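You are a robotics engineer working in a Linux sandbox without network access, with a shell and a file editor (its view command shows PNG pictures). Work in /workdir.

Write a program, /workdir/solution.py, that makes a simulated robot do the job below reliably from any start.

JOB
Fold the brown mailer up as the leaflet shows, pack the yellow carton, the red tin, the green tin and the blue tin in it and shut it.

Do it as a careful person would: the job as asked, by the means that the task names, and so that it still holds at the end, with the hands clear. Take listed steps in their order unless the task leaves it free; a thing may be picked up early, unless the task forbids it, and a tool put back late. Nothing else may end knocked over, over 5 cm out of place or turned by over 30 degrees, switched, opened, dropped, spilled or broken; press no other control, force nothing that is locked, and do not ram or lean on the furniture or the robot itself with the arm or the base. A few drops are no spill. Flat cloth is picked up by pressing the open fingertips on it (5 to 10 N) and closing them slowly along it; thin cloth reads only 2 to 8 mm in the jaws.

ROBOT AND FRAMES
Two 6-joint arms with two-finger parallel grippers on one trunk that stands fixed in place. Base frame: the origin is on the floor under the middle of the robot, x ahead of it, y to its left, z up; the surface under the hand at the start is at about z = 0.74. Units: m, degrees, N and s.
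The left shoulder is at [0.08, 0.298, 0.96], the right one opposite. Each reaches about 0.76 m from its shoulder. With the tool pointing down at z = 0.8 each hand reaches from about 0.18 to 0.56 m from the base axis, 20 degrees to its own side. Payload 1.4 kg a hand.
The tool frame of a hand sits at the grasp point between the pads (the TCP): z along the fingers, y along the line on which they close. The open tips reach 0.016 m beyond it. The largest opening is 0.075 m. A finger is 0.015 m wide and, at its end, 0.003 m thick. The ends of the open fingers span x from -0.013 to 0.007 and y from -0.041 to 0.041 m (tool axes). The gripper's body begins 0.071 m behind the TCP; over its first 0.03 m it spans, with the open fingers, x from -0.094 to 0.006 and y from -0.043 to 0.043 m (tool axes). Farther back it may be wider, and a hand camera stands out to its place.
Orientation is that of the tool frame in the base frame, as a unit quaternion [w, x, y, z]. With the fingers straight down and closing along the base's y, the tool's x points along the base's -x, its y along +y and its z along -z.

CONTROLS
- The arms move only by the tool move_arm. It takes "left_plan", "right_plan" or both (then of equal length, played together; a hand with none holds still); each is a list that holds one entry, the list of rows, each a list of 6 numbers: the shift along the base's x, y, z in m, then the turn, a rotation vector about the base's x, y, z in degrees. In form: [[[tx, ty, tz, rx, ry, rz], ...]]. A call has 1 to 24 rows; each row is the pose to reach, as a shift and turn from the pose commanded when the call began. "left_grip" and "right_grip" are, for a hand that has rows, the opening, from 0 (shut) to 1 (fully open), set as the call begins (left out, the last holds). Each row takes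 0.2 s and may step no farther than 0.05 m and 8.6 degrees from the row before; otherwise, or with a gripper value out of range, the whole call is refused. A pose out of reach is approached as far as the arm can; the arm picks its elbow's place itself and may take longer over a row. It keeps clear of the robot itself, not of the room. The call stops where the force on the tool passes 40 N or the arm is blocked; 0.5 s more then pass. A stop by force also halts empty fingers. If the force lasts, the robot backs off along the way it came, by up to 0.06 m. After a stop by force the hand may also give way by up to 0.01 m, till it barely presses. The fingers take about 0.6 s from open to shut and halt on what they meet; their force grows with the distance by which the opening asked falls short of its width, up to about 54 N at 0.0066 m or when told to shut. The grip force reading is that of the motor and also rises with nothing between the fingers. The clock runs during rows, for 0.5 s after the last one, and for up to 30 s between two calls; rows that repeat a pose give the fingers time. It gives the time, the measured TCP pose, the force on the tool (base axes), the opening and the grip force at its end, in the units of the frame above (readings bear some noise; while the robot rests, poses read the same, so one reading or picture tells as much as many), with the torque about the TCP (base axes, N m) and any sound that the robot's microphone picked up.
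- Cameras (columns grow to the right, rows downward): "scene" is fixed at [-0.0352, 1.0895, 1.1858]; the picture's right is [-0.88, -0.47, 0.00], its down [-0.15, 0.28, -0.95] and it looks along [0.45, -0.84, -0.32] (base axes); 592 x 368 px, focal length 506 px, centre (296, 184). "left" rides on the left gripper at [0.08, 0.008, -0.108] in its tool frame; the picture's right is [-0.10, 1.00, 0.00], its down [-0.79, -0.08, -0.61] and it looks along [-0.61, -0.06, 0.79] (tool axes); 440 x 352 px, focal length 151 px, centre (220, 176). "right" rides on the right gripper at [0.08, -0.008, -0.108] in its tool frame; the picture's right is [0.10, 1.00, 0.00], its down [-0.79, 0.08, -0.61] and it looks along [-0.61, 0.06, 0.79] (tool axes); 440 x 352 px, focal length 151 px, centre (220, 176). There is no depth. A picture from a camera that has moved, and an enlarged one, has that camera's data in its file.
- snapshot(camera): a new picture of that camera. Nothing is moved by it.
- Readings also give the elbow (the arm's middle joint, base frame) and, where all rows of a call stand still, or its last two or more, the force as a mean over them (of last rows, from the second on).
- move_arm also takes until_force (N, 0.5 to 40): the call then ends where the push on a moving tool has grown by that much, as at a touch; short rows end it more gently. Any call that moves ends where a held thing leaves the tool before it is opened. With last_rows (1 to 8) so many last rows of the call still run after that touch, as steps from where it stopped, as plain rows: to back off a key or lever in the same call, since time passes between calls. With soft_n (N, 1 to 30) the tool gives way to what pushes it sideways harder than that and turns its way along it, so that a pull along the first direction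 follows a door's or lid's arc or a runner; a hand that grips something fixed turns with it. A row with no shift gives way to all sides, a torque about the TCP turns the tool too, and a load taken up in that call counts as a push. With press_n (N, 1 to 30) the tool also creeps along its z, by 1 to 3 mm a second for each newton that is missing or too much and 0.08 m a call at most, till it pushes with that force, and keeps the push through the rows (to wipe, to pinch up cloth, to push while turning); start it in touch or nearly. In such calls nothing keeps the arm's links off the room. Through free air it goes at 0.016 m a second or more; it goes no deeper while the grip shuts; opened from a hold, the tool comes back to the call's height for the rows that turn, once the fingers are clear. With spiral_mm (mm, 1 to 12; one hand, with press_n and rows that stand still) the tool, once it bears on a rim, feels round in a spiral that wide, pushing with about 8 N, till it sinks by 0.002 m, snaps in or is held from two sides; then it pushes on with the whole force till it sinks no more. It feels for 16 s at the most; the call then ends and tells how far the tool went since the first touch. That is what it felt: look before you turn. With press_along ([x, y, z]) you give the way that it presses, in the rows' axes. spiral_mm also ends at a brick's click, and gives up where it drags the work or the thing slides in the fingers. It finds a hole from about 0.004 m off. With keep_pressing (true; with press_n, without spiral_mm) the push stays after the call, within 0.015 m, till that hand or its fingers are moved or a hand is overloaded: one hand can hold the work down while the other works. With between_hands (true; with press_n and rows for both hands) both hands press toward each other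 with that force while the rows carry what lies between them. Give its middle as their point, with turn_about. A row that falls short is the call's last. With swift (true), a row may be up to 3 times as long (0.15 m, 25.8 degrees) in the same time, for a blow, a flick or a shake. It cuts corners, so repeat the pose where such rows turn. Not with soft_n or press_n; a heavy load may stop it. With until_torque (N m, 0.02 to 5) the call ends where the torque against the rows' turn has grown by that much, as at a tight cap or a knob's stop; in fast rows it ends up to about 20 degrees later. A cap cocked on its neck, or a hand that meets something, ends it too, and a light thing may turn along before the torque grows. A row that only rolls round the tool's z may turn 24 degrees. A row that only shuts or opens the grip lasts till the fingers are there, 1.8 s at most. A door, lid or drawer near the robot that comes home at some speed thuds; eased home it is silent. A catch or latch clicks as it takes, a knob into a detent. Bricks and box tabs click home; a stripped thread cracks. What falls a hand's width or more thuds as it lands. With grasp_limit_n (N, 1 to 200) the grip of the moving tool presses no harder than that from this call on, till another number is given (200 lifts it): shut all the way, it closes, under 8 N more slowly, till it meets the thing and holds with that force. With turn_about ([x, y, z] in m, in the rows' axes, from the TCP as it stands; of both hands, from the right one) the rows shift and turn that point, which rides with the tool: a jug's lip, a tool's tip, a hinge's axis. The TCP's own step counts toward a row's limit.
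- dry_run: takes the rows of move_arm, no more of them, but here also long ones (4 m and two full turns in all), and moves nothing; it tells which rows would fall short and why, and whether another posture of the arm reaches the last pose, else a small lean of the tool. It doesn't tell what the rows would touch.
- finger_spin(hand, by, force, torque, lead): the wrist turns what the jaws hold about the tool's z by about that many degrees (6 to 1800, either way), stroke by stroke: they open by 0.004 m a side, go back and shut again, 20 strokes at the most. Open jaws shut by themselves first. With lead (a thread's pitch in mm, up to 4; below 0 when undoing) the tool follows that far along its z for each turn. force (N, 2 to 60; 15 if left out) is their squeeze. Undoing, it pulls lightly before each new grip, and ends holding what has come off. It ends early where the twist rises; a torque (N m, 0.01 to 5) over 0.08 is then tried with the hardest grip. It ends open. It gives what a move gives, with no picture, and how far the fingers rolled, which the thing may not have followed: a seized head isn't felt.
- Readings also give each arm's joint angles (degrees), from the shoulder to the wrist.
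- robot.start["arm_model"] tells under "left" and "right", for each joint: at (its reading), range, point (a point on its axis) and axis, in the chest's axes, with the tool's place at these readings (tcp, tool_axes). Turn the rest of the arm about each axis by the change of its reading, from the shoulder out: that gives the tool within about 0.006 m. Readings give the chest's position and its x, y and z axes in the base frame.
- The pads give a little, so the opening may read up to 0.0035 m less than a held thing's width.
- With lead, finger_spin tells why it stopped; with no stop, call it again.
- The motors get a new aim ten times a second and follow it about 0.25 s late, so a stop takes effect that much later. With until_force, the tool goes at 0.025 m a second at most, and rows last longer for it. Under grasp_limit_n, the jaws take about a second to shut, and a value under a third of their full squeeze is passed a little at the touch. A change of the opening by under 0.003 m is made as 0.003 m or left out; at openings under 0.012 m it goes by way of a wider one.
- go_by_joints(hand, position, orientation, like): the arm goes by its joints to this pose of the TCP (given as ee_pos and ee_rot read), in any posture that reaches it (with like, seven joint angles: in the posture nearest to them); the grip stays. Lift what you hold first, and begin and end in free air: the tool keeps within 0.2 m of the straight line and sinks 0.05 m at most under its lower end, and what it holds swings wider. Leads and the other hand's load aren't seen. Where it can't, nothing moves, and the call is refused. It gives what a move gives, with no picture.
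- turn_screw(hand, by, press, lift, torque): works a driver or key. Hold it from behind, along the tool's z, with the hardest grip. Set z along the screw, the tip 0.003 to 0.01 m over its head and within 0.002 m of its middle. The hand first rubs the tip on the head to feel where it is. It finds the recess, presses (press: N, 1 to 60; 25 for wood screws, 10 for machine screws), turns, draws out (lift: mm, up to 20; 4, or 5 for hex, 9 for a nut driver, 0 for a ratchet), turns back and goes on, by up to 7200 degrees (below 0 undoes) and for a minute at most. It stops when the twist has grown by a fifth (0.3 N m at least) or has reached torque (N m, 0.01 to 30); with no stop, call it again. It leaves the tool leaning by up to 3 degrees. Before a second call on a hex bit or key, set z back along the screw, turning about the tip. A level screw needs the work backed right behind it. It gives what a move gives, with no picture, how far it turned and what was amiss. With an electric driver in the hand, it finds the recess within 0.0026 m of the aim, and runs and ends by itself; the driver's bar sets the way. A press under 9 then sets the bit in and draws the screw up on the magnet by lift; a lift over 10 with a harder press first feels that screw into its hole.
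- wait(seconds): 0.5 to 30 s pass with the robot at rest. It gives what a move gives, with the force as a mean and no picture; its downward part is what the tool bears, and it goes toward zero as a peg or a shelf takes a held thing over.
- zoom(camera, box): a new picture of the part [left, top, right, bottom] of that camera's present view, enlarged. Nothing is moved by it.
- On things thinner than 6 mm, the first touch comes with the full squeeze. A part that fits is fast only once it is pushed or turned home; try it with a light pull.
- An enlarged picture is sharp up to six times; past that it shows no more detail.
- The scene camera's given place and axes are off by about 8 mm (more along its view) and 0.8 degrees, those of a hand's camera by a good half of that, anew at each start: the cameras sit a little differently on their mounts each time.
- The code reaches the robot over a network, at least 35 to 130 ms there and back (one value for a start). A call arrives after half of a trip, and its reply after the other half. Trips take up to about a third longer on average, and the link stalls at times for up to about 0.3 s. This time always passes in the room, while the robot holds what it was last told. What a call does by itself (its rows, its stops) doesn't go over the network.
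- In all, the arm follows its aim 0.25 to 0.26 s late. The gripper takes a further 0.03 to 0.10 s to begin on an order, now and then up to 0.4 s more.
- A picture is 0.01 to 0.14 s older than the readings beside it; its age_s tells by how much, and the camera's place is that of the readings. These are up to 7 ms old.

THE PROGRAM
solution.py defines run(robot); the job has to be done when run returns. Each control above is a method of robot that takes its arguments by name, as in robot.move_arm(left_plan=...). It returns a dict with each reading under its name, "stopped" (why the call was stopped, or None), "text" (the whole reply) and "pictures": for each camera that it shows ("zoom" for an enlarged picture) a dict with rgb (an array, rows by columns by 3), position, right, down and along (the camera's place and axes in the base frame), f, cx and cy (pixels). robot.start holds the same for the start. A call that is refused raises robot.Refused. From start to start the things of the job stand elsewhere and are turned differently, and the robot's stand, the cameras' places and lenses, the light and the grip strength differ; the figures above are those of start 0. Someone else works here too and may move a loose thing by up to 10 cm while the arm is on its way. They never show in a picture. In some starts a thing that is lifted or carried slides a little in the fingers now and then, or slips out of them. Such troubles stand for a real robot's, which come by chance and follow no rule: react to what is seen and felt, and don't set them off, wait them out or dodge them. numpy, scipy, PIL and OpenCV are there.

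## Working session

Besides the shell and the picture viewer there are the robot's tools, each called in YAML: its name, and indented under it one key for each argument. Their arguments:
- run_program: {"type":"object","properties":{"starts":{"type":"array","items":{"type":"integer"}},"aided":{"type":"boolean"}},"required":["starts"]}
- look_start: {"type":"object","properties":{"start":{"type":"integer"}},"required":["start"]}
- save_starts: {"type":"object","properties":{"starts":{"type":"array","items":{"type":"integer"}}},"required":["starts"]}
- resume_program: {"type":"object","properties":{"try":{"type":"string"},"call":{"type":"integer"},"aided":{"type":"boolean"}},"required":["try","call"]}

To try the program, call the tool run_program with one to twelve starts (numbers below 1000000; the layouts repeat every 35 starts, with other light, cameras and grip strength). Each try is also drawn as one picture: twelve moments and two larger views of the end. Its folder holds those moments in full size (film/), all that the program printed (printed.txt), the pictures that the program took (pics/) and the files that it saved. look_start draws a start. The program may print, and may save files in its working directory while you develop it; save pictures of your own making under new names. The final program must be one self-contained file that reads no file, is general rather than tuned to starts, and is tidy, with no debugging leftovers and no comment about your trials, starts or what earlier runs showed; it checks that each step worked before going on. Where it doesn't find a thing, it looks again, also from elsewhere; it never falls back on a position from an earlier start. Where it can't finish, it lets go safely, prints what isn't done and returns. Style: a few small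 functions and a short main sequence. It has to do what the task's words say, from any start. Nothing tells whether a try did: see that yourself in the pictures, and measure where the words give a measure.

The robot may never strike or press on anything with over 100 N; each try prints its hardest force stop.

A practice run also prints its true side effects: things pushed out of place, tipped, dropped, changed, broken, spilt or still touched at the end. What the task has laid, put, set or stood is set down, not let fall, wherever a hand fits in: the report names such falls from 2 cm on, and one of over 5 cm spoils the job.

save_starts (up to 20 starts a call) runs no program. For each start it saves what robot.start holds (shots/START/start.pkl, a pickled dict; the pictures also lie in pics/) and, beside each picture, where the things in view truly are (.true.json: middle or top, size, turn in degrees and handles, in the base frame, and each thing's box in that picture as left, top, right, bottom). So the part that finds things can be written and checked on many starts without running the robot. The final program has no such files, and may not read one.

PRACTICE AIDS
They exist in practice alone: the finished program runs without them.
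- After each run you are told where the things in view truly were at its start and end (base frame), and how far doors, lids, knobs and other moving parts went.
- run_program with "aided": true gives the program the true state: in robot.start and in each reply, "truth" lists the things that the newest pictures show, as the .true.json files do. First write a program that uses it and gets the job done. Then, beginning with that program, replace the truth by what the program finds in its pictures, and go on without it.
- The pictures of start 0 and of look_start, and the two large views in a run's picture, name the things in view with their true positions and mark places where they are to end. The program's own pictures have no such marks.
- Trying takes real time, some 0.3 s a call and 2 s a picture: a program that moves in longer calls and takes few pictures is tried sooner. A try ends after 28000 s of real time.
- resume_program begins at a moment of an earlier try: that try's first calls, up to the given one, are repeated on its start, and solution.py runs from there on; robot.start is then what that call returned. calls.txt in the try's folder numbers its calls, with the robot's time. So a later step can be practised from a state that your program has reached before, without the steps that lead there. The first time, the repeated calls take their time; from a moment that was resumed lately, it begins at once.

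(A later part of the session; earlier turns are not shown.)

```bash
cd /workdir; cat src/30_vision.py src/40_arm.py
```

```text
# ---------------------------------------------------------------- seeing the mailer

def stated_pose(picture):
    R = Rotation.from_matrix(np.array([picture['right'], picture['down'], picture['along']]).T).as_matrix()
    return pose(picture['position'], R)


class View:
    """A picture, the best guess of its camera's pose, and the doubt of that guess (mm, degrees)."""

    def __init__(self, picture, camera=None, doubt=(15, 4)):
        self.guess = self.camera = stated_pose(picture) if camera is None else camera
        self.doubt = np.repeat(doubt, 3)
        self.f, self.centre = picture['f'], np.array([picture['cx'], picture['cy']]) - 0.5
        self.rgb = cv2.GaussianBlur(picture['rgb'].astype(np.float32), (0, 0), 0.7)
        red, _, blue = np.moveaxis(self.rgb, -1, 0)
        self.warmth = (red - blue) / (red + blue + 10)
        self.tone = red - 0.5 * blue

    def project(self, points):
        local = apply(inv(self.camera), points)
        return self.f * local[..., :2] / np.maximum(local[..., 2:], 1e-3) + self.centre

    def rays(self, pixels):
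        flat = (np.asarray(pixels, float) - self.centre) / self.f
        return np.concatenate([flat, np.ones_like(flat[..., :1])], -1) @ self.camera[:3, :3].T

    def on_level(self, pixels, height):
        rays = self.rays(pixels)
        return self.camera[:3, 3] + rays * (height - self.camera[2, 3]) / np.minimum(rays[..., 2:], -1e-3)

    @staticmethod
    def sample(image, pixels, outside=np.nan):
        return map_coordinates(image, [pixels[..., 1], pixels[..., 0]], order=1, cval=outside)


def outline_in(view, mailer):
    """The mailer's edge points that stand against the background in this view, with their normals in the picture."""
    frames, eye = np.array(list(mailer.frames.values()))[EDGE_PANEL], view.camera[:3, 3]
    points = (frames[:, :3, :3] @ EDGE_POINT[..., None])[..., 0] + frames[:, :3, 3]
    out, face = (frames[:, :3, :3] @ EDGE_NORMAL[..., None])[..., 0], frames[:, :3, 2]
    across = unit(np.cross(np.cross(out, face), points - eye))
    across *= np.sign(dot(across, out))[:, None]
    points = points + CARD / 2 * np.where(EDGE_CREASE[:, None], across, face * np.sign(dot(face, eye - points))[:, None])
    pixels = view.project(points)
    good = (apply(inv(view.camera), points)[:, 2] > 0.03) & np.isfinite(view.sample(view.tone, pixels))
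    good[good] = np.isinf(mailer.hits(eye, (points + 0.002 * across)[good]).min(1))
    good[good] = np.isfinite(mailer.hits(eye, (points - 0.004 * across)[good]).min(1))
    along = unit(view.project(points + 0.001 * np.cross(out, face)) - pixels)
    normals = along[:, ::-1] * [1, -1]
    normals *= np.sign(dot(normals, view.project(points + 0.001 * across) - pixels))[:, None]
    return points[good], normals[good], EDGE_PANEL[good]


def edge_misses(view, points, normals, reach):
    """How far along its normal the edge of the card lies from each point (pixels; not a number where none shows)."""
    steps = np.linspace(-reach, reach, 61)
    line = view.project(points)[:, None] + steps[:, None] * normals[:, None]

    def read(image, shift):
        return view.sample(image, line + shift * normals[:, None])

    card_ends = (read(view.warmth, -3) > 0.1) & (read(view.warmth, 4) < -0.06)
    drop = np.nan_to_num(np.where(card_ends, read(view.tone, -1) - read(view.tone, 1), 0))
    best = (drop * (1 - 0.3 * (steps / reach) ** 2)).argmax(1)
    return np.where((drop.max(1) > 10) & (best > 0) & (best < 60), steps[best], np.nan)


def edge_rows(view, mailer, reach):
    """Misses of the outline, and how they change with the mailer's place, its creases and the camera's pose."""
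    points, normals, panels = outline_in(view, mailer)
    misses = edge_misses(view, points, normals, reach)
    points, normals, panels, misses = (a[np.isfinite(misses)] for a in (points, normals, panels, misses))
    local = apply(inv(view.camera), points)
    pull = np.c_[normals, -dot(normals, local[:, :2]) / local[:, 2]] * view.f / local[:, 2:] @ view.camera[:3, :3].T

    def turning(centre, axis):
        return np.radians(dot(pull, np.cross(axis, points - centre)))

    columns = [pull[:, 0] / 1000, pull[:, 1] / 1000, turning(mailer.place[:3, 3], Z)]
    columns += [turning(mailer.point(name, 0, 0), mailer.way(name, PANELS[name].axis)) * CARRIES[panels, i]
                for i, name in enumerate(HINGES)]
    camera = np.c_[-pull / 1000, np.array([-turning(view.camera[:3, 3], axis) for axis in (X, Y, Z)]).T]
    return misses, np.array(columns).T, camera


def fit_mailer(views, guess, loose=None, slide=(5, 2), reaches=(16, 16, 10, 10, 6, 4, 3, 3)):
    """Fit the mailer and the cameras to the edges in the views.

    loose gives the doubt of crease angles (degrees), slide that of the place (mm, degrees).
    Returns the mailer, with the doubt that is left and the number of edge points that agree.
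    """
    doubt = np.r_[slide[0], slide[0], slide[1], [(loose or {}).get(name, 0.01) for name in HINGES],
                  np.ravel([view.doubt for view in views])]
    own, x, mailer = 3 + len(HINGES), np.zeros(len(doubt)), guess
    for reach in reaches:
        firmness, push, agree = np.diag(doubt ** -2.0), -x / doubt ** 2, 0
        for i, view in enumerate(views):
            misses, shape, camera = edge_rows(view, mailer, reach)
            rows = np.zeros((len(misses), len(x)))
            rows[:, :own], rows[:, own + 6 * i:own + 6 * i + 6] = shape, camera
            scatter, step = max(reach / 4, 0.6), np.zeros(len(x))
            for _ in range(4):
                weights = 0.3 / (scatter ** 2 + (misses - rows @ step) ** 2)
                step = np.linalg.solve(np.diag(doubt ** -2.0) + rows.T * weights @ rows, rows.T @ (weights * misses))
            firmness, push = firmness + rows.T * weights @ rows, push + rows.T @ (weights * misses)
            agree += (np.abs(misses) < 1).sum()
        x += np.linalg.solve(firmness, push)
        mailer = Mailer(shifted(guess.place, np.r_[x[:2] / 1000, 0, 0, 0, x[2]]),
                        {name: guess.angles[name] + change for name, change in zip(HINGES, x[3:])})
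        for view, change in zip(views, x[own:].reshape(-1, 6)):
            view.camera = shifted(view.guess, np.r_[change[:3] / 1000, change[3:]])
    left = np.sqrt(np.diag(np.linalg.inv(firmness)))
    mailer.doubt, mailer.agree = dict(zip(['x', 'y', 'yaw'] + HINGES, left)), agree
    return mailer


CELL = 0.005
GRID = np.stack(np.meshgrid(np.arange(-0.3, 1.3, CELL), np.arange(-0.9, 1.0, CELL), TABLE, indexing='ij'), -1)[:, :, 0]


def around(reach):
    span = np.arange(-reach, reach + 1) * CELL
    return np.stack(np.meshgrid(span, span, 0, indexing='ij'), -1)[:, :, 0]


def match_shape(evidence, shape, yaws):
    """The place on the table at which a shape best matches a map of it, and the share that matches."""
    half, found = len(shape) // 2, (-np.inf,)
    for yaw in yaws:
        turned = cv2.warpAffine(shape.astype(np.float32), cv2.getRotationMatrix2D((half, half), float(yaw), 1), shape.shape)
        _, score, _, (j, i) = cv2.minMaxLoc(cv2.matchTemplate(evidence.astype(np.float32), turned, cv2.TM_CCORR))
        found = max(found, (score, *GRID[i + half, j + half, :2], yaw))
    return on_table(*found[1:]), found[0] / np.abs(shape).sum()


def find_blank(views, yaws=np.arange(-180, 180, 4)):
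    """Rough place of the flat blank: the best match of its shape with brown on blue in the views."""
    warmths = [view.sample(view.warmth, view.project(GRID), 0) for view in views]
    beyond = np.min([panel.beyond(around(68)) for panel in PANELS.values()], 0)
    place, share = match_shape(sum((warmth > 0.14) * 1.0 - (warmth < -0.1) for warmth in warmths),
                               np.where(beyond < 0.001, 1, np.where(beyond < 0.04, -1, 0)), yaws)
    return Mailer(place), share


# ---------------------------------------------------------------- seeing the leaflet and the goods

LEAFLET_WIDTH, LEAFLET_HEIGHT, LEAFLET_LEAN = 0.425, 0.27, 0.13
GOODS = {'yellow carton': (0.075, 0.04, 0.022), 'red tin': (0.048, 0.048, 0.02),
         'green tin': (0.048, 0.048, 0.02), 'blue tin': (0.048, 0.048, 0.02)}
COMPASS = np.array([(cosd(a), sind(a)) for a in range(0, 360, 15)])


def find_leaflet(view):
    """The pose of the leaflet's lower right corner, from where its white foot meets the blue table."""
    pixels = view.project(GRID)
    warmth, light = view.sample(view.warmth, pixels, np.nan), view.sample(view.rgb[..., 0], pixels, 0)
    table = (warmth < -0.07) & (light > 20)
    paper = (np.abs(warmth - 0.03) < 0.1) & (light > 1.5 * np.median(light[table]))
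    x, y, _ = np.moveaxis(around(60), -1, 0)
    strip = (np.abs(x) < 0.018) & (np.abs(y) < LEAFLET_WIDTH / 2 + 0.05)
    shape = strip * np.where((x > 0) & (np.abs(y) < LEAFLET_WIDTH / 2), 1.0, -1.0) * np.where(y < -0.16, 3, 1)
    place, _ = match_shape((paper * 1.0 - table) * (GRID[..., 0] < 0.8) * (GRID[..., 1] > 0), shape, np.arange(-50, 51, 2))
    return place @ pose(-LEAFLET_WIDTH / 2 * Y)


class Item:
    """One of the goods, with the pose of the middle of its foot."""

    def __init__(self, name, place):
        self.name, self.place, self.size, self.round = name, place, np.array(GOODS[name]), 'tin' in name

    def coloured(self):
        """Corners of the coloured part: all of the carton, or the lid of a tin."""
        rim = COMPASS if self.round else [(1, 1), (1, -1), (-1, -1), (-1, 1)]
        return np.array([(x / 2, y / 2, z) for x, y in rim for z in (0.6 * self.round, 0.97)]) * self.size

    def distance(self, points):
        local = apply(inv(self.place), points)
        beyond = np.abs(local - self.size * Z / 2) - self.size / 2
        if self.round:
            beyond[..., 0] = beyond[..., 1] = (np.hypot(local[..., 0], local[..., 1]) - self.size[0] / 2) / 2 ** 0.5
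        return np.linalg.norm(np.maximum(beyond, 0), axis=-1)


def colour_mask(view, name):
    red, green, blue = np.moveaxis(np.log(view.rgb + 8), -1, 0)
    red, blue = red - green, blue - green
    return {'yellow': (blue < -0.62) & (red < 0.35), 'red': (red > 0.48) & (blue > -0.35),
            'green': (red < -0.33) & (blue < -0.05), 'blue': (blue > 0.35) & (red < -0.1)}[name.split()[0]]


def find_item(view, name, height=TABLE):
    """The item that best fits a patch of its colour in the view, and how well (m); None where there is no such patch."""
    mask = colour_mask(view, name)
    count, labels = cv2.connectedComponents(cv2.dilate(mask.astype(np.uint8), np.ones((9, 9))))
    sizes = np.bincount(labels[mask], minlength=count)
    corners, fits = Item(name, np.eye(4)).coloured(), []
    for label in [label for label in np.argsort(-sizes)[:2] if sizes[label] >= 12]:
        pixels = np.argwhere(mask & (labels == label))[:, ::-1]
        extent, start = (pixels @ COMPASS.T).max(0) + 0.4, view.on_level(pixels.mean(0), height + 0.015)
        scale = apply(inv(view.camera), start)[2] / view.f

        def place(x):
            return pose([start[0] + x[0] / 1000, start[1] + x[1] / 1000, height], rot(Z, x[2]))

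        def misses(x):
            return np.r_[((view.project(apply(place(x), corners)) @ COMPASS.T).max(0) - extent) * scale * 1000, x[2] * 1e-4]

        for yaw in (0,) if 'tin' in name else (0, 45, 90, 135):
            fit = least_squares(misses, [0, 0, yaw], loss='soft_l1', f_scale=1.5, max_nfev=20)
            fits.append((np.abs(fit.fun).mean() / 1000 + scale / 2, Item(name, place(fit.x))))
    return min(fits, key=lambda fit: fit[0])[::-1] if fits else (None, np.inf)


# ---------------------------------------------------------------- one arm: its true pose and the room it takes

TIP, TIP_HALF = np.array([-0.001, 0, 0.016]), np.array([0.008, 0.003, 0])
FULL_GAP = 0.075
SOFTNESS = np.array([0.12, 0.14, 0.22, 2.6, 2.8, 2.5])  # degrees that a joint gives way for each N m
MOST_LEAD = np.array([0.7, 0.8, 1.0, 4.5, 4.5, 3.0])


def finger_balls():
    """Balls (x, y, z, radius) that fill one finger, with its pad on y = 0."""
    balls = []
    for up, thick, wide in [(2, 4, 13), (6, 4, 17), (10, 4, 20), (15, 5, 25), (20, 5, 29), (26, 6, 34), (33, 8, 40),
                            (42, 12, 48), (53, 17, 60), (68, 22, 95)]:
        count = int(np.ceil((wide - thick) / max(thick, 5))) + 1
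        balls += [(x, max(thick / 2 - 1, 0), 16 - up, thick / 2) for x in np.linspace(6 - thick / 2, 6 - wide + thick / 2, count)]
    return np.array(balls) / 1000


FINGER = finger_balls()
HAND = np.array([(x, y, -76, 14) for x in (-8, -32, -56, -80) for y in (-26, 0, 26)]
                + [(-44, 0, z, 31) for z in (-105, -135, -165)] + [(-80, 0, -100, 16), (90, 0, -120, 22)]
                + [(x, 0, -120, 11) for x in (0, 20, 40, 60)]) / 1000


def hand_balls(gap):
    finger = FINGER + [0, gap / 2, 0, 0]
    return np.vstack([finger, finger * [1, -1, 1, 1], HAND])


class Arm:
    """The motors' readings of an arm, and the corrections that turn them into its true pose."""

    def __init__(self, name, start):
        self.name, self.side = name, SIDE[name]
        self.read(start)
        self.slacken()
        self.command = self.reading
        self.mount = inv(self.reading) @ stated_pose(start['pictures'][name])
        self.eye = self.mount
        self.errors = np.zeros(18)
        self.nudge = np.zeros(6)
        self.load = np.zeros((0, 4))

    def slacken(self):
        """Aim at where the arm is, with no push."""
        self.goal, self.lead, self.push, self.push_at = self.q, np.zeros(6), np.zeros(3), TIP

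    def read(self, reply):
        w, x, y, z = reply[self.name + '_ee_rot']
        self.reading = pose(reply[self.name + '_ee_pos'], Rotation.from_quat([x, y, z, w]).as_matrix())
        self.q = inverse(self.side, self.reading)
        self.gap = reply[self.name + '_finger_gap']
        self.force = np.array(reply[self.name + '_wrist_force'])
        self.torque = np.array(reply[self.name + '_wrist_torque'])

    def ends(self, errors):
        """Corrections at the shoulder and at the hand."""
        shoulder = pose([0.06, 0.3 * self.side, 0.96])
        return shoulder @ small(errors[6:12]) @ inv(shoulder), small(errors[12:]) @ self.mount @ inv(self.eye)

    def tool_at(self, q, errors=None):
        errors = self.errors if errors is None else errors
        base, hand = self.ends(errors)
        return pose(self.nudge[:3]) @ base @ forward(self.side, q + errors[:6])[0] @ hand

    def joints_for(self, tools):
        base, hand = self.ends(self.errors)
        return inverse(self.side, inv(base) @ pose(-self.nudge[:3]) @ tools @ inv(hand)) - self.errors[:6]

    @property
    def tool(self):
        return self.tool_at(self.q)

    @property
    def aim(self):
        return self.tool_at(self.goal)

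    @property
    def tip(self):
        return apply(self.tool, TIP)

    @property
    def camera(self):
        return self.tool @ self.eye

    def commands(self, q):
        """Poses to ask for, so that the soft joints stand at q while the hand exerts its push."""
        points = forward(self.side, q[:, None] + np.eye(7, 6) * 0.01)[0] @ np.r_[self.push_at, 1]
        torques = (points[:, :6, :3] - points[:, 6:, :3]) @ self.push / np.radians(0.01)
        return forward(self.side, q + self.lead + SOFTNESS * torques)[0]

    def balls(self, q, gap=None):
        """Centres and radii of balls that fill the hand and the arm at joint angles q."""
        tools, joints = self.tool_at(q), forward(self.side, q + self.errors[:6])[1]
        hand = np.vstack([hand_balls(self.gap if gap is None else gap), self.load])
        centres = [hand[:, :3] @ np.swapaxes(tools[..., :3, :3], -1, -2) + tools[..., None, :3, 3]]
        radii = [hand[:, 3]]
        for i, (count, radius) in enumerate([(5, 0.042), (7, 0.037), (2, 0.035)]):
            share = np.linspace(0, 1, count, endpoint=False)[:, None]
            centres.append(joints[..., i, None, :] * (1 - share) + joints[..., i + 1, None, :] * share)
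            radii.append([radius] * count)
        motor = unit(np.cross(joints[..., 3, :] - joints[..., 2, :], arm_plane(self.side, q[..., 0])[1]))
        centres.append((joints[..., 3, :] + 0.052 * motor)[..., None, :])
        return np.concatenate(centres, -2), np.concatenate(radii + [[0.038]])


def box_distance(points, low, high):
    return np.linalg.norm(np.maximum(np.maximum(np.array(low) - points, points - np.array(high)), 0), axis=-1)


def ball_gaps(first, second):
    """Least gap between each posture's balls and a second, fixed set of balls."""
    (centres, radii), (others, sizes) = first, second
    square = dot(centres, centres)[..., None] + dot(others, others) - 2 * centres @ others.T
    return (np.sqrt(np.maximum(square, 0)) - sizes - radii[:, None]).min((-1, -2))


def coarse(balls):
    """The same balls without most of the small ones in the fingers."""
    centres, radii = balls
    keep = (radii > 0.005) | (np.arange(len(radii)) % 4 == 0)
    return centres[..., keep, :], np.maximum(radii[keep], 0.006)
```

```bash
cd /workdir; cat src/50_cell.py src/60_calibrate.py
```

```text
# ---------------------------------------------------------------- both arms in the room

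class Cell:
    """The robot and what it knows of the table."""

    def __init__(self, robot):
        self.robot = robot
        self.arms = {name: Arm(name, robot.start) for name in SIDE}
        self.scene = View(robot.start['pictures']['scene'], doubt=(8, 0.8))
        self.mailer, self.leaflet, self.items = None, None, {}
        self.random = np.random.default_rng(0)

    def other(self, arm):
        return self.arms[OTHER[arm.name]]

    def fixed_gaps(self, balls):
        """Least gap of each posture to the robot's plate and post, the leaflet and the things on the table."""
        centres, radii = balls
        gaps = np.minimum(box_distance(centres, (-0.08, -0.44, 0.8), (0.16, 0.44, 0.86)),
                          box_distance(centres, (-0.08, -0.03, 0.8), (-0.01, 0.03, 2))) - 0.02
        if self.leaflet is not None:
            x, y, z = np.moveaxis(apply(inv(self.leaflet), centres), -1, 0)
            face = (z * LEAFLET_LEAN - x * LEAFLET_HEIGHT) / np.hypot(LEAFLET_LEAN, LEAFLET_HEIGHT)
            gaps = np.minimum(gaps, np.max([face, -y, y - LEAFLET_WIDTH, z - LEAFLET_HEIGHT], 0) - 0.005)
        for item in self.items.values():
            gaps = np.minimum(gaps, item.distance(centres))
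        return (gaps - radii).min(-1)

    def gaps(self, arm, q, gap=None):
        """Least gap of each posture to anything, the table, the mailer and the other arm included."""
        centres, radii = balls = arm.balls(q, gap)
        other = self.other(arm)
        gaps = np.minimum(centres[..., 2] - TABLE, self.mailer.clearance(centres)) - radii
        return np.min([gaps.min(-1), self.fixed_gaps(balls), ball_gaps(coarse(balls), coarse(other.balls(other.q))) - 0.01], 0)

    def play(self, postures, grip=None, **options):
        """Send each arm's postures as rows. Returns why the arms stopped early, or None."""
        arms = list(postures)
        rows = np.stack([arm.commands(postures[arm]) for arm in arms], 1)
        steps = in_steps([[arm.command for arm in arms], *rows], 0.048, 8.3)
        if grip is not None:
            options |= {arm.name + '_grip': min(grip / FULL_GAP, 1) for arm in arms}
        for part in np.split(steps, range(24, len(steps), 24)):
            plans = {arm.name + '_plan': [[offset(arm.command, row).tolist() for row in part[:, i]]] for i, arm in enumerate(arms)}
            reply = self.robot.move_arm(**plans, **options)
            self.note(reply)
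            short = [arm for arm in self.arms.values() if reply['stopped'] or f'{arm.name} hand out of reach' in reply['text']]
            for arm, last in zip(arms, part[-1]):
                arm.command, arm.goal = last, postures[arm][-1]
            for arm in short:
                arm.command = arm.reading
                arm.slacken()
            if short:
                print('stopped:', reply['stopped'] or [line for line in reply['text'].split('\n') if 'out of reach' in line])
                return reply['stopped'] or 'out of reach'
        return None

    def note(self, reply):
        for arm in self.arms.values():
            arm.read(reply)

    def follow_both(self, ways, pace=0.008, rest=0, **options):
        """Move tools through true poses on straight lines, by pace a row."""
        rows = in_steps([[arm.aim for arm in ways], *zip(*ways.values())], pace, min(pace * 800, 7))
        rows = np.concatenate([rows] + [rows[-1:]] * rest)
        return self.play({arm: arm.joints_for(rows[:, i]) for i, arm in enumerate(ways)}, **options)

    def follow(self, arm, tools, **options):
        return self.follow_both({arm: tools}, **options)

    def make_up(self, arm, ways=1, most=1.0):
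        """Lead the soft joints by what they stay behind their aim, in these ways. Returns how far that is (m)."""
        miss = offset(arm.tool, arm.aim) * ways
        arm.lead = arm.lead + arm.joints_for(shifted(arm.tool, miss)) - arm.q
        arm.lead = arm.lead / max(np.abs(arm.lead / MOST_LEAD).max() / most, 1)
        return np.linalg.norm(miss[:3])

    def settle(self, arm, within=0.001):
        for _ in range(3):
            if distance(arm.aim, arm.tool)[0] < within:
                break
            self.make_up(arm, most=0.6)
            self.follow(arm, [arm.aim], rest=1)

    def shove(self, arm, tools, most=1.0, **options):
        """Follow poses against a springy load. Returns why the arm stopped early, or None."""
        for tool in tools:
            why = self.follow(arm, [tool], **options)
            if why:
                return why
            self.make_up(arm, most=most)
        return None

    def route(self, arm, goal, gap=None, room=0.02):
        """Postures that lead to the goal posture clear of everything, or None."""
        start = arm.q
        near = np.minimum(self.gaps(arm, np.array([start, goal]), gap) - 0.002, room)

        def line(a, b):
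            return np.linspace(a, b, int(np.abs(b - a).max() / 1.5) + 2)

        def free(a, b):
            q = line(a, b)
            need = np.min([near[i] + 0.001 * np.abs(q - end).max(1) for i, end in enumerate((start, goal))], 0)
            return all((self.gaps(arm, q[i::3], gap) >= np.minimum(need[i::3], room)).all() for i in range(min(3, len(q))))

        corners = search_route(start, goal, free, self.random)
        return corners and np.vstack([line(a, b)[1:] for a, b in zip(corners, corners[1:])])

    def travel(self, arm, tool, grip=None, exact=False):
        """Bring the tool to a true pose through free air."""
        goal = arm.joints_for(tool)
        for _ in range(3):
            joints = self.route(arm, goal, None if grip is None else max(grip, arm.gap))
            if joints is None:
                break
            arm.slacken()
            why = self.play({arm: np.vstack([joints[2::3], goal, goal])}, grip)
            if np.max(np.divide(distance(arm.command, arm.reading), (0.008, 2.2))) > 1:
                print('resync', arm.name, distance(arm.command, arm.reading))
                arm.command = arm.reading
            elif not why:
                return self.settle(arm) if exact else None
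        raise Failed(f'the {arm.name} hand finds no free way')

    def park(self, arm):
        self.travel(arm, pose([0.27, 0.36 * arm.side, 0.98], rot(Y, -10) @ DOWN))

    def view(self, arm, box=None, doubt=(1.5, 0.2)):
        if box is None:
            return View(self.robot.snapshot(camera=arm.name)['pictures'][arm.name], arm.camera, doubt)
        return View(self.robot.zoom(camera=arm.name, box=[int(b) for b in box])['pictures']['zoom'], arm.camera, doubt)


def search_route(start, goal, free, random):
    """Corners of a free way between two postures: two random trees grow till they meet."""
    if free(start, goal):
        return [start, goal]
    trees = [[[start]], [[goal]]]
    for turn in range(600):
        grown, facing = trees[turn % 2], trees[1 - turn % 2]
        aim = start + random.random() * (goal - start) + random.normal(0, 1, 6) * [25, 25, 25, 25, 20, 30]
        aim = np.clip(aim - [0, 15, 0, 0, 0, 0], JOINT_RANGE[:, 0] + [5, 5, 35, 5, 20, 5], JOINT_RANGE[:, 1] - 5)
        branch = min(grown, key=lambda way: np.linalg.norm(way[-1] - aim))
        step = branch[-1] + (aim - branch[-1]) * min(1, random.choice([8, 25, 50]) / np.linalg.norm(aim - branch[-1]))
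        if not free(branch[-1], step):
            continue
        grown.append(branch + [step])
        meeting = min(facing, key=lambda way: np.linalg.norm(way[-1] - step))
        if free(step, meeting[-1]):
            corners = (grown[-1] + meeting[::-1])[::1 - 2 * (turn % 2)]
            short = [0]
            while short[-1] < len(corners) - 1:
                short.append(next(j for j in range(len(corners) - 1, short[-1], -1)
                                  if j == short[-1] + 1 or free(corners[short[-1]], corners[j])))
            return [corners[i] for i in short]
    return None


# ---------------------------------------------------------------- learning where the hands truly are

FINGERTIP = np.array([0.005, 0.0394, 0.0155])
ERROR_SIZES = np.array([2, 2, 2, 3, 3, 3, 8, 8, 8, 1, 1, 1, 8, 8, 8, 0.5, 0.5, 0.5])


def calibration_postures(cell, arm, count):
    """Postures, as unlike each other as may be, from which the hand's camera sees much of the flat blank."""
    draw = cell.random.uniform
    tools = np.array([cell.mailer.place @ pose([draw(-0.08, 0.15), draw(-0.08, 0.18) * arm.side, draw(0.1, 0.19)],
                                               rot(Y, draw(-30, 25)) @ rot(X, draw(-45, 15) * arm.side)
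                                               @ rot(Z, draw(-100, 100)) @ DOWN) for _ in range(1500)])
    joints = arm.joints_for(tools)
    local = inv(tools @ arm.eye) @ cell.mailer.place @ np.c_[EDGE_POINT[~EDGE_CREASE], np.ones((~EDGE_CREASE).sum())].T
    seen = ((np.abs(local[:, 0]) < 1.3 * local[:, 2]) & (local[:, 1] > -local[:, 2]) & (local[:, 1] < 0)).mean(1)
    joints = joints[(joint_room(joints) > 8) & (joints[:, 2] > 40) & (seen > 0.4)][:200]
    joints = joints[cell.gaps(arm, joints) > 0.05]
    chosen = [joints[np.linalg.norm(joints - arm.q, axis=1).argmin()]]
    while len(chosen) < count:
        chosen.append(joints[np.linalg.norm((joints[:, None] - chosen) * [2, 1, 1, 1, 1.5, 0.6], axis=2).min(1).argmax()])
    ordered = [chosen.pop(0)]
    while chosen:
        ordered.append(chosen.pop(int(np.abs(np.array(chosen) - ordered[-1]).max(1).argmin())))
    return ordered


def fit_arms(cell, sightings):
    """Fit both arms' errors and the blank's place to sightings (arm, joints, camera pose on the blank)."""
    arms, guess = list(cell.arms.values()), cell.mailer.place

    def place(x):
        return shifted(guess, np.r_[x[:2] / 1000, 0, 0, 0, x[2]])

    def misses(x):
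        errors = dict(zip(arms, x[3:].reshape(2, -1)))
        rows = [offset(arm.tool_at(q, errors[arm]), place(x) @ camera @ inv(arm.eye)) * np.repeat([1000, 7], 3)
                for arm, q, camera in sightings]
        return np.r_[np.ravel(rows), x[:3] / 30, x[3:] / np.tile(ERROR_SIZES, 2)]

    fit = least_squares(misses, np.r_[0, 0, 0, arms[0].errors, arms[1].errors], loss='soft_l1', f_scale=2, max_nfev=12)
    for arm, errors in zip(arms, fit.x[3:].reshape(2, -1)):
        arm.errors = errors
    cell.mailer = Mailer(place(fit.x))
    return np.median(np.abs(fit.fun[:6 * len(sightings)]))


def fingertip_in(view, expected):
    """The pixel of the dark fingertip that points up in the picture near the expected pixel."""
    grey = view.rgb.mean(2)
    finger = (np.abs(view.warmth) < 0.1) & (grey < 130)
    _, labels, stats, _ = cv2.connectedComponentsWithStats(cv2.morphologyEx(finger.astype(np.uint8), cv2.MORPH_OPEN, np.ones((3, 3))))
    bottom = labels[-2][labels[-2] > 0]
    if not len(bottom):
        return None
    rows, columns = np.nonzero(labels == np.bincount(bottom).argmax())
    top, middle = rows.min(), int(columns[rows <= rows.min() + 4].mean())
    if np.hypot(middle - expected[0], top - expected[1]) > 100 or top < 12 or not 20 < middle < grey.shape[1] - 20:
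        return None
    patch = grey[top - 10:top + 12, middle - 16:middle + 17]
    bright, dark = np.median(patch[:5]), np.median(patch[-5:, 14:19])
    if bright < dark + 40:
        return None
    cover = np.clip((bright - patch) / (bright - dark) * 1.6 - 0.3, 0, 1)
    depth = cover.sum(0).max()
    end = cover[len(cover) - int(depth):][:6].sum(0)
    return np.array([middle - 16 + end @ np.arange(len(end)) / end.sum(), top + 11.5 - depth])


def find_fingertips(cell, arm):
    """Correct the camera's place on the hand by where it sees the open fingertips against the card."""
    tips, found = FINGERTIP * [[1, 1, 1], [1, -1, 1]], []
    for tip in tips:
        local = apply(inv(arm.mount), tip)
        u, v = 151 * local[:2] / local[2] + [220, 176]
        view = cell.view(arm, [u - 40, v - 32, u + 40, v + 32])
        view.camera = arm.mount
        pixel = fingertip_in(view, view.project(tip))
        if pixel is None:
            return False
        found.append(unit(view.rays(pixel)))
    aside = [np.eye(3) - np.outer(ray, ray) for ray in found]
    arm.eye = pose(np.linalg.solve(sum(aside), sum(a @ tip for a, tip in zip(aside, tips))), arm.mount[:3, :3])
    return True


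def tips_over_card(cell, arm):
    for tip in FINGERTIP * [[1, 1, 1], [1, -1, 1]]:
        around = apply(arm.tool, tip + 0.012 * np.array([X, -X, Y, -Y]))
        if np.isinf(cell.mailer.hits(arm.camera[:3, 3], around).min(1)).any():
            return False
    return True


def calibrate(cell):
    """Look at the flat blank from many postures, and so learn the errors of both arms and of the scene camera."""
    sightings = []
    for arm in cell.arms.values():
        cell.park(cell.other(arm))
        tips_found = False
        for q in calibration_postures(cell, arm, 9):
            cell.travel(arm, arm.tool_at(q), FULL_GAP)
            view = cell.view(arm, doubt=(15, 4))
            rough = find_blank([view], angle(*cell.mailer.place[[1, 0], 0]) + np.arange(-10, 11, 2))[0]
            if fit_mailer([view], rough, slide=(0.01, 0.01)).agree > 100:
                sightings.append((arm, arm.q, inv(rough.place) @ view.camera))
                scatter = fit_arms(cell, sightings)
            if not tips_found and tips_over_card(cell, arm):
                tips_found = find_fingertips(cell, arm)
        print(arm.name, tips_found, len(sightings), scatter, arm.errors, (arm.eye - arm.mount)[:3, 3] * 1000)
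    fit_mailer([cell.scene], cell.mailer, slide=(0.01, 0.01), reaches=(25, 25, 16, 8, 8, 6, 4, 3, 3))
    cell.sightings = sightings
```

```bash
cd /workdir; cat src/70_strokes.py src/75_goods.py src/80_folding.py
```

```text
# ---------------------------------------------------------------- planning strokes

def touch(R, point, normal, tip=TIP):
    """Tool poses that lay the fingertips on a surface at this point; the normal points to the fingers' side."""
    return pose(point + (np.abs(normal @ R) @ TIP_HALF)[..., None] * normal - R @ tip, R)


def choices(*families):
    """Every mix of some families of values, with its cost; a family maps values to costs."""
    for mix in itertools.product(*[family.items() for family in families]):
        yield *[value for value, _ in mix], sum(cost for _, cost in mix)


def near(best, step, count, cost):
    """A family of values round the best one, which cost more with each step."""
    return {best + i * step: abs(i) * cost for i in range(-count, count + 1)}


class Stroke:
    """A way of one tool, with the shape that the mailer has at each of its poses."""

    def __init__(self, arm, tools, shapes, gap, score):
        self.arm, self.tools, self.shapes, self.gap, self.score = arm, tools, shapes, gap, score

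    def balls(self):
        centres, radii = coarse(self.arm.balls(self.arm.joints_for(self.tools), self.gap))
        return centres.reshape(-1, 3), np.tile(radii, len(centres))


def rank(cell, arm, ways, shapes, gap=0, touched=(), ignored=(), beside=None, count=1, depth=0.03):
    """The best of these ways (pairs of cost and poses): within reach, with room all round, and cheap.

    The last `depth` of the fingers may meet the touched panels. beside holds balls to keep clear of.
    """
    cost, tools = (np.array(column) for column in zip(*ways))
    joints = arm.joints_for(tools)
    reach = joint_room(joints).min(1) - np.maximum(np.abs(np.diff(joints, axis=1)).max((1, 2), initial=0) - 90, 0)
    cost = cost + np.maximum(15 - reach, 0) * 0.5
    order, strokes = [i for i in np.argsort(cost, kind='stable') if reach[i] > 3], []
    others = [name for name in PANELS if name not in touched and name not in ignored]
    for first in range(0, len(order), 40):
        keep = np.array(order[first:first + 40])
        if len(strokes) >= count and strokes[count - 1].score > 12 - cost[keep[0]]:
            break
        room = np.full(len(keep), 0.012)
        for step in np.argsort(np.arange(len(shapes)) % 3, kind='stable'):
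            centres, radii = balls = arm.balls(joints[keep, step], gap)
            back = np.r_[np.tile(TIP[2] - FINGER[:, 2], 2), np.ones(len(radii) - 2 * len(FINGER))]
            gaps = [cell.fixed_gaps(balls), (centres[..., 2] - TABLE - radii)[:, back > 0.03].min(1) * 2,
                    (shapes[step].clearance(centres[:, back > depth], touched) - radii[back > depth]).min(1),
                    (shapes[step].clearance(centres, others) - radii).min(1)]
            if beside is not None:
                gaps.append((ball_gaps(coarse(balls), beside) - 0.014) / 2)
            room = np.min([room] + gaps, 0)
            keep, room = keep[room > 0], room[room > 0]
            if not len(keep):
                break
        strokes += [Stroke(arm, tools[i], shapes, gap, left * 1000 - cost[i]) for i, left in zip(keep, room)]
        strokes.sort(key=lambda stroke: -stroke.score)
    return strokes[:count]


def best(strokes, what):
    if not strokes:
        raise Failed(f'no way to {what}')
    return max(strokes, key=lambda stroke: stroke.score)


def flat_panels(shapes):
    return [name for name in PANELS if all(shape.frames[name][2, 2] > 0.995 for shape in shapes)]


def hold_ways(cell, arm, strokes, spots):
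    """Ways for a hand to hold the base down at one of these spots (with their costs) all through the strokes."""
    shapes = [shape for stroke in strokes for shape in stroke.shapes[::-1][::3]]
    place, beside = shapes[0].place, [np.concatenate(part) for part in zip(*[stroke.balls() for stroke in strokes])]
    turns = [(leaning(lean, toward, spin), lean / 5) for lean in (0, 15, 28, 40, 50, 58) for spin in range(0, 360, 30)
             for toward in (range(0, 360, 30) if lean else [0])]
    R, costs = place[:3, :3] @ np.array([turn for turn, _ in turns]), np.array([cost for _, cost in turns])
    ways = [(cost, [tool] * len(shapes)) for (u, v), extra in spots.items()
            for cost, tool in zip(costs + extra, touch(R, apply(place, [u, v, CARD]), Z))]
    return rank(cell, arm, ways, shapes, touched=flat_panels(shapes), beside=beside, depth=0.02)


def with_hold(cell, strokes, spots, what):
    """The best pair of one of these strokes and a hold by the other hand."""
    pairs = []
    for stroke in sorted(strokes, key=lambda stroke: -stroke.score):
        if pairs and stroke.score + 6 < max(pair[0] for pair in pairs):
            break
        pairs += [(stroke.score + hold.score, stroke, hold) for hold in hold_ways(cell, cell.other(stroke.arm), [stroke], spots)]
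    if not pairs:
        raise Failed(f'no way to {what}')
    return max(pairs, key=lambda pair: pair[0])[1:]


# ---------------------------------------------------------------- plain moves on the mailer

def approach(cell, arm, tool, grip=0, way=Z):
    """Come to just short of a pose along the given way."""
    cell.travel(arm, moved(tool, 0.03 * way), grip)
    cell.follow(arm, [moved(tool, 0.008 * way)], rest=1)
    cell.settle(arm)


def press_down(cell, arm, tool, force, at=TIP):
    """From just above, press the fingertips down at this pose. Returns how much higher they rest."""
    arm.push_at = at
    for share in (0.35, 1):
        arm.push = -share * force * Z
        cell.follow(arm, [tool], pace=0.004, rest=1)
    higher = apply(arm.tool, at)[2] - apply(tool, at)[2]
    if abs(higher) > 0.0015:
        cell.follow(arm, [moved(tool, higher * Z)], rest=1)
    return higher


def hold_down(cell, hold, force=22):
    approach(cell, hold.arm, hold.tools[0])
    press_down(cell, hold.arm, hold.tools[0], force)


def let_go(cell, arm, way=0.025 * Z):
    arm.slacken()
    cell.follow(arm, [arm.aim, moved(arm.aim, way)], pace=0.015)


def drag(cell, goal):
    """Slide the blank to a place with one fingertip pressed on each side panel."""
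    start, shapes = cell.mailer.place, [Mailer(blend(cell.mailer.place, goal, t), cell.mailer.angles) for t in np.linspace(0, 1, 7)]
    strokes = {}
    for arm in cell.arms.values():
        ways = [(cost, [shape.place @ touch(leaning(lean, toward, spin), np.array([u, v * arm.side, CARD]), Z) for shape in shapes])
                for u, v, lean, toward, spin, cost in choices(near(0, 0.04, 1, 2), near(0.135, 0.06, 1, 2), {0: 0, 15: 3},
                                                              near(0, 90, 2, 0), near(0, 30, 5, 0))]
        beside = next(iter(strokes.values())).balls() if strokes else None
        strokes[arm] = best(rank(cell, arm, ways, shapes, touched=flat_panels(shapes), beside=beside, depth=0.02), 'slide the blank')
    for arm, stroke in strokes.items():
        approach(cell, arm, stroke.tools[0])
    for arm, stroke in strokes.items():
        stroke.tools = moved(stroke.tools, press_down(cell, arm, stroke.tools[0], 9) * Z)
    for steps in ([1, 2], [3, 4], [5, 6], [6]):
        for arm, stroke in strokes.items():
            arm.push = -9 * Z + 3 * unit(apply(stroke.tools[-1], TIP) - apply(stroke.tools[0], TIP))
        cell.follow_both({arm: stroke.tools[steps] for arm, stroke in strokes.items()})
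        for arm in strokes:
            print(arm.name, cell.make_up(arm, [1, 1, 0, 1, 1, 1]) * 1000, arm.force)
    for arm in strokes:
        arm.slacken()
    cell.follow_both({arm: [arm.aim, moved(arm.aim, 0.03 * Z)] for arm in strokes}, pace=0.015)
    cell.mailer = shapes[-1]


# ---------------------------------------------------------------- moving the goods

PAD = np.array([-0.001, 0, 0.008])


def grasps(item):
    """Costs and poses of the tool on an item, in the item's axes."""
    spins = near(0, 15, 12, 0) if item.round else {0: 0, 180: 0}
    for spin, pitch, roll, cost in choices(spins, near(0, 12, 3, 2), near(0, 8, 2, 5)):
        R = rot(Z, spin) @ rot(X, roll) @ rot(Y, pitch) @ DOWN
        lowest = np.abs(R[2]) @ [TIP_HALF[0], item.size[1] / 2 + 0.009, TIP[2] - PAD[2]]
        yield cost, pose(max(lowest + 0.003, 0.011) * Z - R @ PAD, R)


def opening(item):
    return item.size[1] + 0.018


def plan_move(cell, item, targets):
    """The best stroke that takes an item to one of the targets (pairs of cost and place): over it, on it, over and on the target."""
    holds, strokes = list(grasps(item)), []
    costs, tools = (np.array(column) for column in zip(*holds))
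    cell.items.pop(item.name, None)
    for arm in cell.arms.values():
        ways = [(cost, [moved(tool, 0.05 * Z), tool]) for cost, tool in zip(costs, item.place @ tools)]
        for take in rank(cell, arm, ways, [cell.mailer] * 2, FULL_GAP, ignored=flat_panels([cell.mailer]), count=8):
            hold = inv(item.place) @ take.tools[1]
            ways = [(cost - take.score + 12, [moved(place @ hold, rise * Z) for rise in (0.08, 0.04, 0)]) for cost, place in targets]
            for put in rank(cell, arm, ways, [cell.mailer] * 3, item.size[1] + 0.006, touched=['base'], depth=0.02):
                strokes.append(Stroke(arm, np.concatenate([take.tools, put.tools[::2]]), None, opening(item), put.score))
    cell.items[item.name] = item
    return strokes


def move_item(cell, item, targets):
    stroke = best(plan_move(cell, item, targets), 'move the ' + item.name)
    arm, (over, on, above, down) = stroke.arm, stroke.tools
    print('move', item.name, arm.name, stroke.score, xyyaw(down), on[:3, 2])
    cell.travel(arm, over, FULL_GAP)
    cell.make_up(arm)
    seen, miss = find_item(cell.view(arm), item.name)
    print('  seen', miss * 1000, xyyaw(seen.place), xyyaw(item.place))
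    cell.items.pop(item.name)
    cell.follow(arm, [moved(on, 0.01 * Z)], pace=0.012, rest=1)
    cell.make_up(arm)
    cell.follow(arm, [on], rest=1)
    cell.follow(arm, [on], grip=0, rest=5, grasp_limit_n=12)
    print('  gap', arm.gap, (arm.tool - on)[:3, 3] * 1000)
    hold = inv(item.place) @ on
    cell.follow(arm, [over], pace=0.012)
    cell.travel(arm, above)
    cell.make_up(arm)
    cell.follow(arm, [moved(down, 0.012 * Z)], pace=0.012, rest=1)
    cell.make_up(arm)
    cell.follow(arm, [moved(down, -0.001 * Z)], pace=0.005, rest=1)
    cell.follow(arm, [down], grip=item.size[1] + 0.008, rest=2, grasp_limit_n=200)
    cell.follow(arm, [above], pace=0.015)
    cell.items[item.name] = Item(item.name, down @ inv(hold))


# ---------------------------------------------------------------- folding

def pry_ways(cell, arm, name, width, alongs):
    """Ways to pinch a flat panel between its edge and the card behind its crease, and to roll it up."""
    mailer, strokes = cell.mailer, []
    out, axis = mailer.way(name, PANELS[name].out), mailer.way(name, PANELS[name].axis)
    for roll in (50, 42, 36, 30):
        rolls, ways = np.linspace(-1.5, roll, 5), []
        for along, lean, sign, cost in choices(alongs, near(0, 8, 5, 2), {1: 0, -1: 0}):
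            point = mailer.point(name, along, width - 0.069, CARD / 2)
            start = touch(rot(out, lean) @ axes(-Z, np.cross(sign * out, -Z)), point, Z, TIP - sign * 0.0355 * Y)
            ways.append((cost + (50 - roll) / 2, [turn_about(point, axis, a) @ start for a in rolls]))
        shapes = [mailer.folded({name: max(a, 0) * 1.1}) for a in rolls]
        strokes += rank(cell, arm, ways, shapes, FULL_GAP, list(PANELS), depth=0.02)
    return strokes


def pry_up(cell, name, width, alongs):
    """Give a flat panel a lasting bend, so that a finger fits under it."""
    stroke = best([way for arm in cell.arms.values() for way in pry_ways(cell, arm, name, width, alongs)], 'pry up the ' + name)
    arm, start, roll = stroke.arm, stroke.tools[0], distance(*stroke.tools[[0, -1]])[1]
    out, axis = cell.mailer.way(name, PANELS[name].out), cell.mailer.way(name, PANELS[name].axis)
    inward = -np.sign(start[:3, 1] @ out) * Y
    print('pry', name, arm.name, stroke.score, roll, start[:3, 2])
    cell.park(cell.other(arm))
    approach(cell, arm, start, FULL_GAP)
    press_down(cell, arm, start, 24)
    start, arm.lead, arm.push_at = arm.tool, np.zeros(6), TIP + 0.015 * inward
    cell.follow(arm, [start], rest=1)
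    print(arm.force, arm.gap, tips(cell, arm))
    cell.follow(arm, [start], grip=0.05, rest=5, grasp_limit_n=14)
    print(arm.force, arm.gap, tips(cell, arm))
    start, arm.push_at = arm.tool, TIP + arm.gap / 2 * inward
    tools = [turn_about(apply(start, arm.push_at), axis, a) @ start for a in np.linspace(0, roll, 5)]
    for tool, force in zip(tools[1:], (22, 18, 15, 15)):
        arm.push = -force * Z
        cell.follow(arm, [tool], pace=0.005)
        print(arm.force, arm.gap, tips(cell, arm), tang(cell, name))
    cell.follow(arm, tools[2:3], pace=0.006)
    arm.slacken()
    cell.follow(arm, [arm.aim, moved(arm.aim, 0.002 * Z)], grip=FULL_GAP, rest=2, grasp_limit_n=200)
    let_go(cell, arm, -0.04 * arm.tool[:3, 2])


def lay_on(shape, name, turn, along, out):
    """The pose in which the shut fingers touch a panel's outer face, with their tips as near as may be to this point."""
    normal = -shape.way(name, Z)
    tool = touch(shape.place[:3, :3] @ turn, shape.point(name, along, out, -CARD / 2), normal)
    balls = hand_balls(0)[:2 * len(FINGER)]
    local = apply(inv(shape.frames[name]) @ tool, balls[:, :3])
    return moved(tool, normal * (local[:, 2] + balls[:, 3])[PANELS[name].beyond(local) < 0.001].max(initial=0))


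def skim(mailer, turn, u, v):
    """The pose with the fingertips just clear of the table at this place."""
    return touch(mailer.place[:3, :3] @ turn, apply(mailer.place, [u, v, 0.003]), Z)


def lid_lift_ways(cell, arm):
    """Ways to slip the shut fingers under a wing from the side, up to its root, and to lift the lid by it."""
    mailer, side = cell.mailer, arm.side
    shapes = [mailer.folded({'back': bend, 'lid': 0.15 * bend}) for bend in (0, 0, 0, 15, 35, 60, 88)]
    ways = []
    for lean, turned, cost in choices(near(55, 5, 1, 2), near(0, 12, 2, 1.5)):
        turn = leaning(lean, side * (90 + turned), 90 - 90 * side)
        entry = [skim(mailer, turn, 0.195, side * v) for v in (0.156, 0.12, 0.088)]
        ways.append((cost, entry + [moved(entry[2], shape.point('lid', 0, 0.0664) - shapes[0].point('lid', 0, 0.0664))
                                    for shape in shapes[3:]]))
    return rank(cell, arm, ways, shapes, touched=['lid', 'back'], ignored=[arm.name + ' wing'], count=3)


def back_wall_ways(cell, arm):
    """Ways to bring the shut fingers behind the root of the half-raised lid from the side, and to carry it over."""
    mailer, side, rest = cell.mailer, arm.side, cell.mailer.angles['back']
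    shapes = [mailer.folded({'back': bend}) for bend in (rest, rest, *np.linspace(rest + 8, 134, 5))]
    ways = []
    for lean, toward, spin, cost in choices(near(52, 6, 1, 0), near(65, 15, 3, 0), near(0, 30, 6, 0)):
        path = [lay_on(shape, 'lid', leaning(lean, side * toward, spin), side * 0.078, 0.016) for shape in shapes]
        aside = [moved(path[0], mailer.way('lid', [0, side * v, -0.008])) for v in (0.05, 0)]
        ways.append((cost, aside + path[2:]))
    return rank(cell, arm, ways, shapes, touched=['lid', 'back', arm.name + ' wing'], count=3, depth=0.04)


def front_wall_ways(cell, arm):
    """Ways to slip the shut fingers under the front wall's edge, and to carry it up and over."""
    mailer, rest = cell.mailer, cell.mailer.angles['front']
    bends = [rest, rest, *np.linspace(rest + 10, 138, 8)]
    shapes = [mailer.folded({'front': bend}) for bend in bends]
    edge = apply(inv(mailer.place), mailer.point('front', 0, 0.0646))[0]
    ways = []
    for along, lean, turned, spin, cost in choices(near(arm.side * 0.045, 0.03, 1, 1), near(52, 6, 2, 2.5), near(0, 12, 3, 1.5),
                                                   {0: 0, 180: 0}):
        turns = [leaning(np.interp(bend, (60, 138), (lean, 35)), 180 + turned, spin) for bend in bends]
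        ways.append((cost, [skim(mailer, turns[0], edge + u, along) for u in (-0.008, min(rest / 2500, 0.012))]
                     + [lay_on(shape, 'front', turn, along, 0.0646 - min(bend / 2000, 0.018))
                        for shape, turn, bend in zip(shapes[2:], turns[2:], bends[2:])]))
    return rank(cell, arm, ways, shapes, touched=['front'], depth=0.075, count=3)


def sweep(cell, stroke, free, dwell=10, most=1, way=Z):
    """Play a stroke whose first poses meet no load, stay at its end while the crease sets, and ease off again."""
    arm, tools = stroke.arm, stroke.tools
    approach(cell, arm, tools[0], way=way)
    cell.follow(arm, tools[:free], pace=0.006)
    for tool in tools[free:]:
        why = cell.shove(arm, [tool], most)
        print('  ', arm.force, arm.lead, cell.other(arm).force, why)
        peek(cell, 'step')
    cell.follow(arm, tools[-1:], rest=1)
    cell.robot.wait(seconds=dwell)
    peek(cell, 'end')
    arm.slacken()
```

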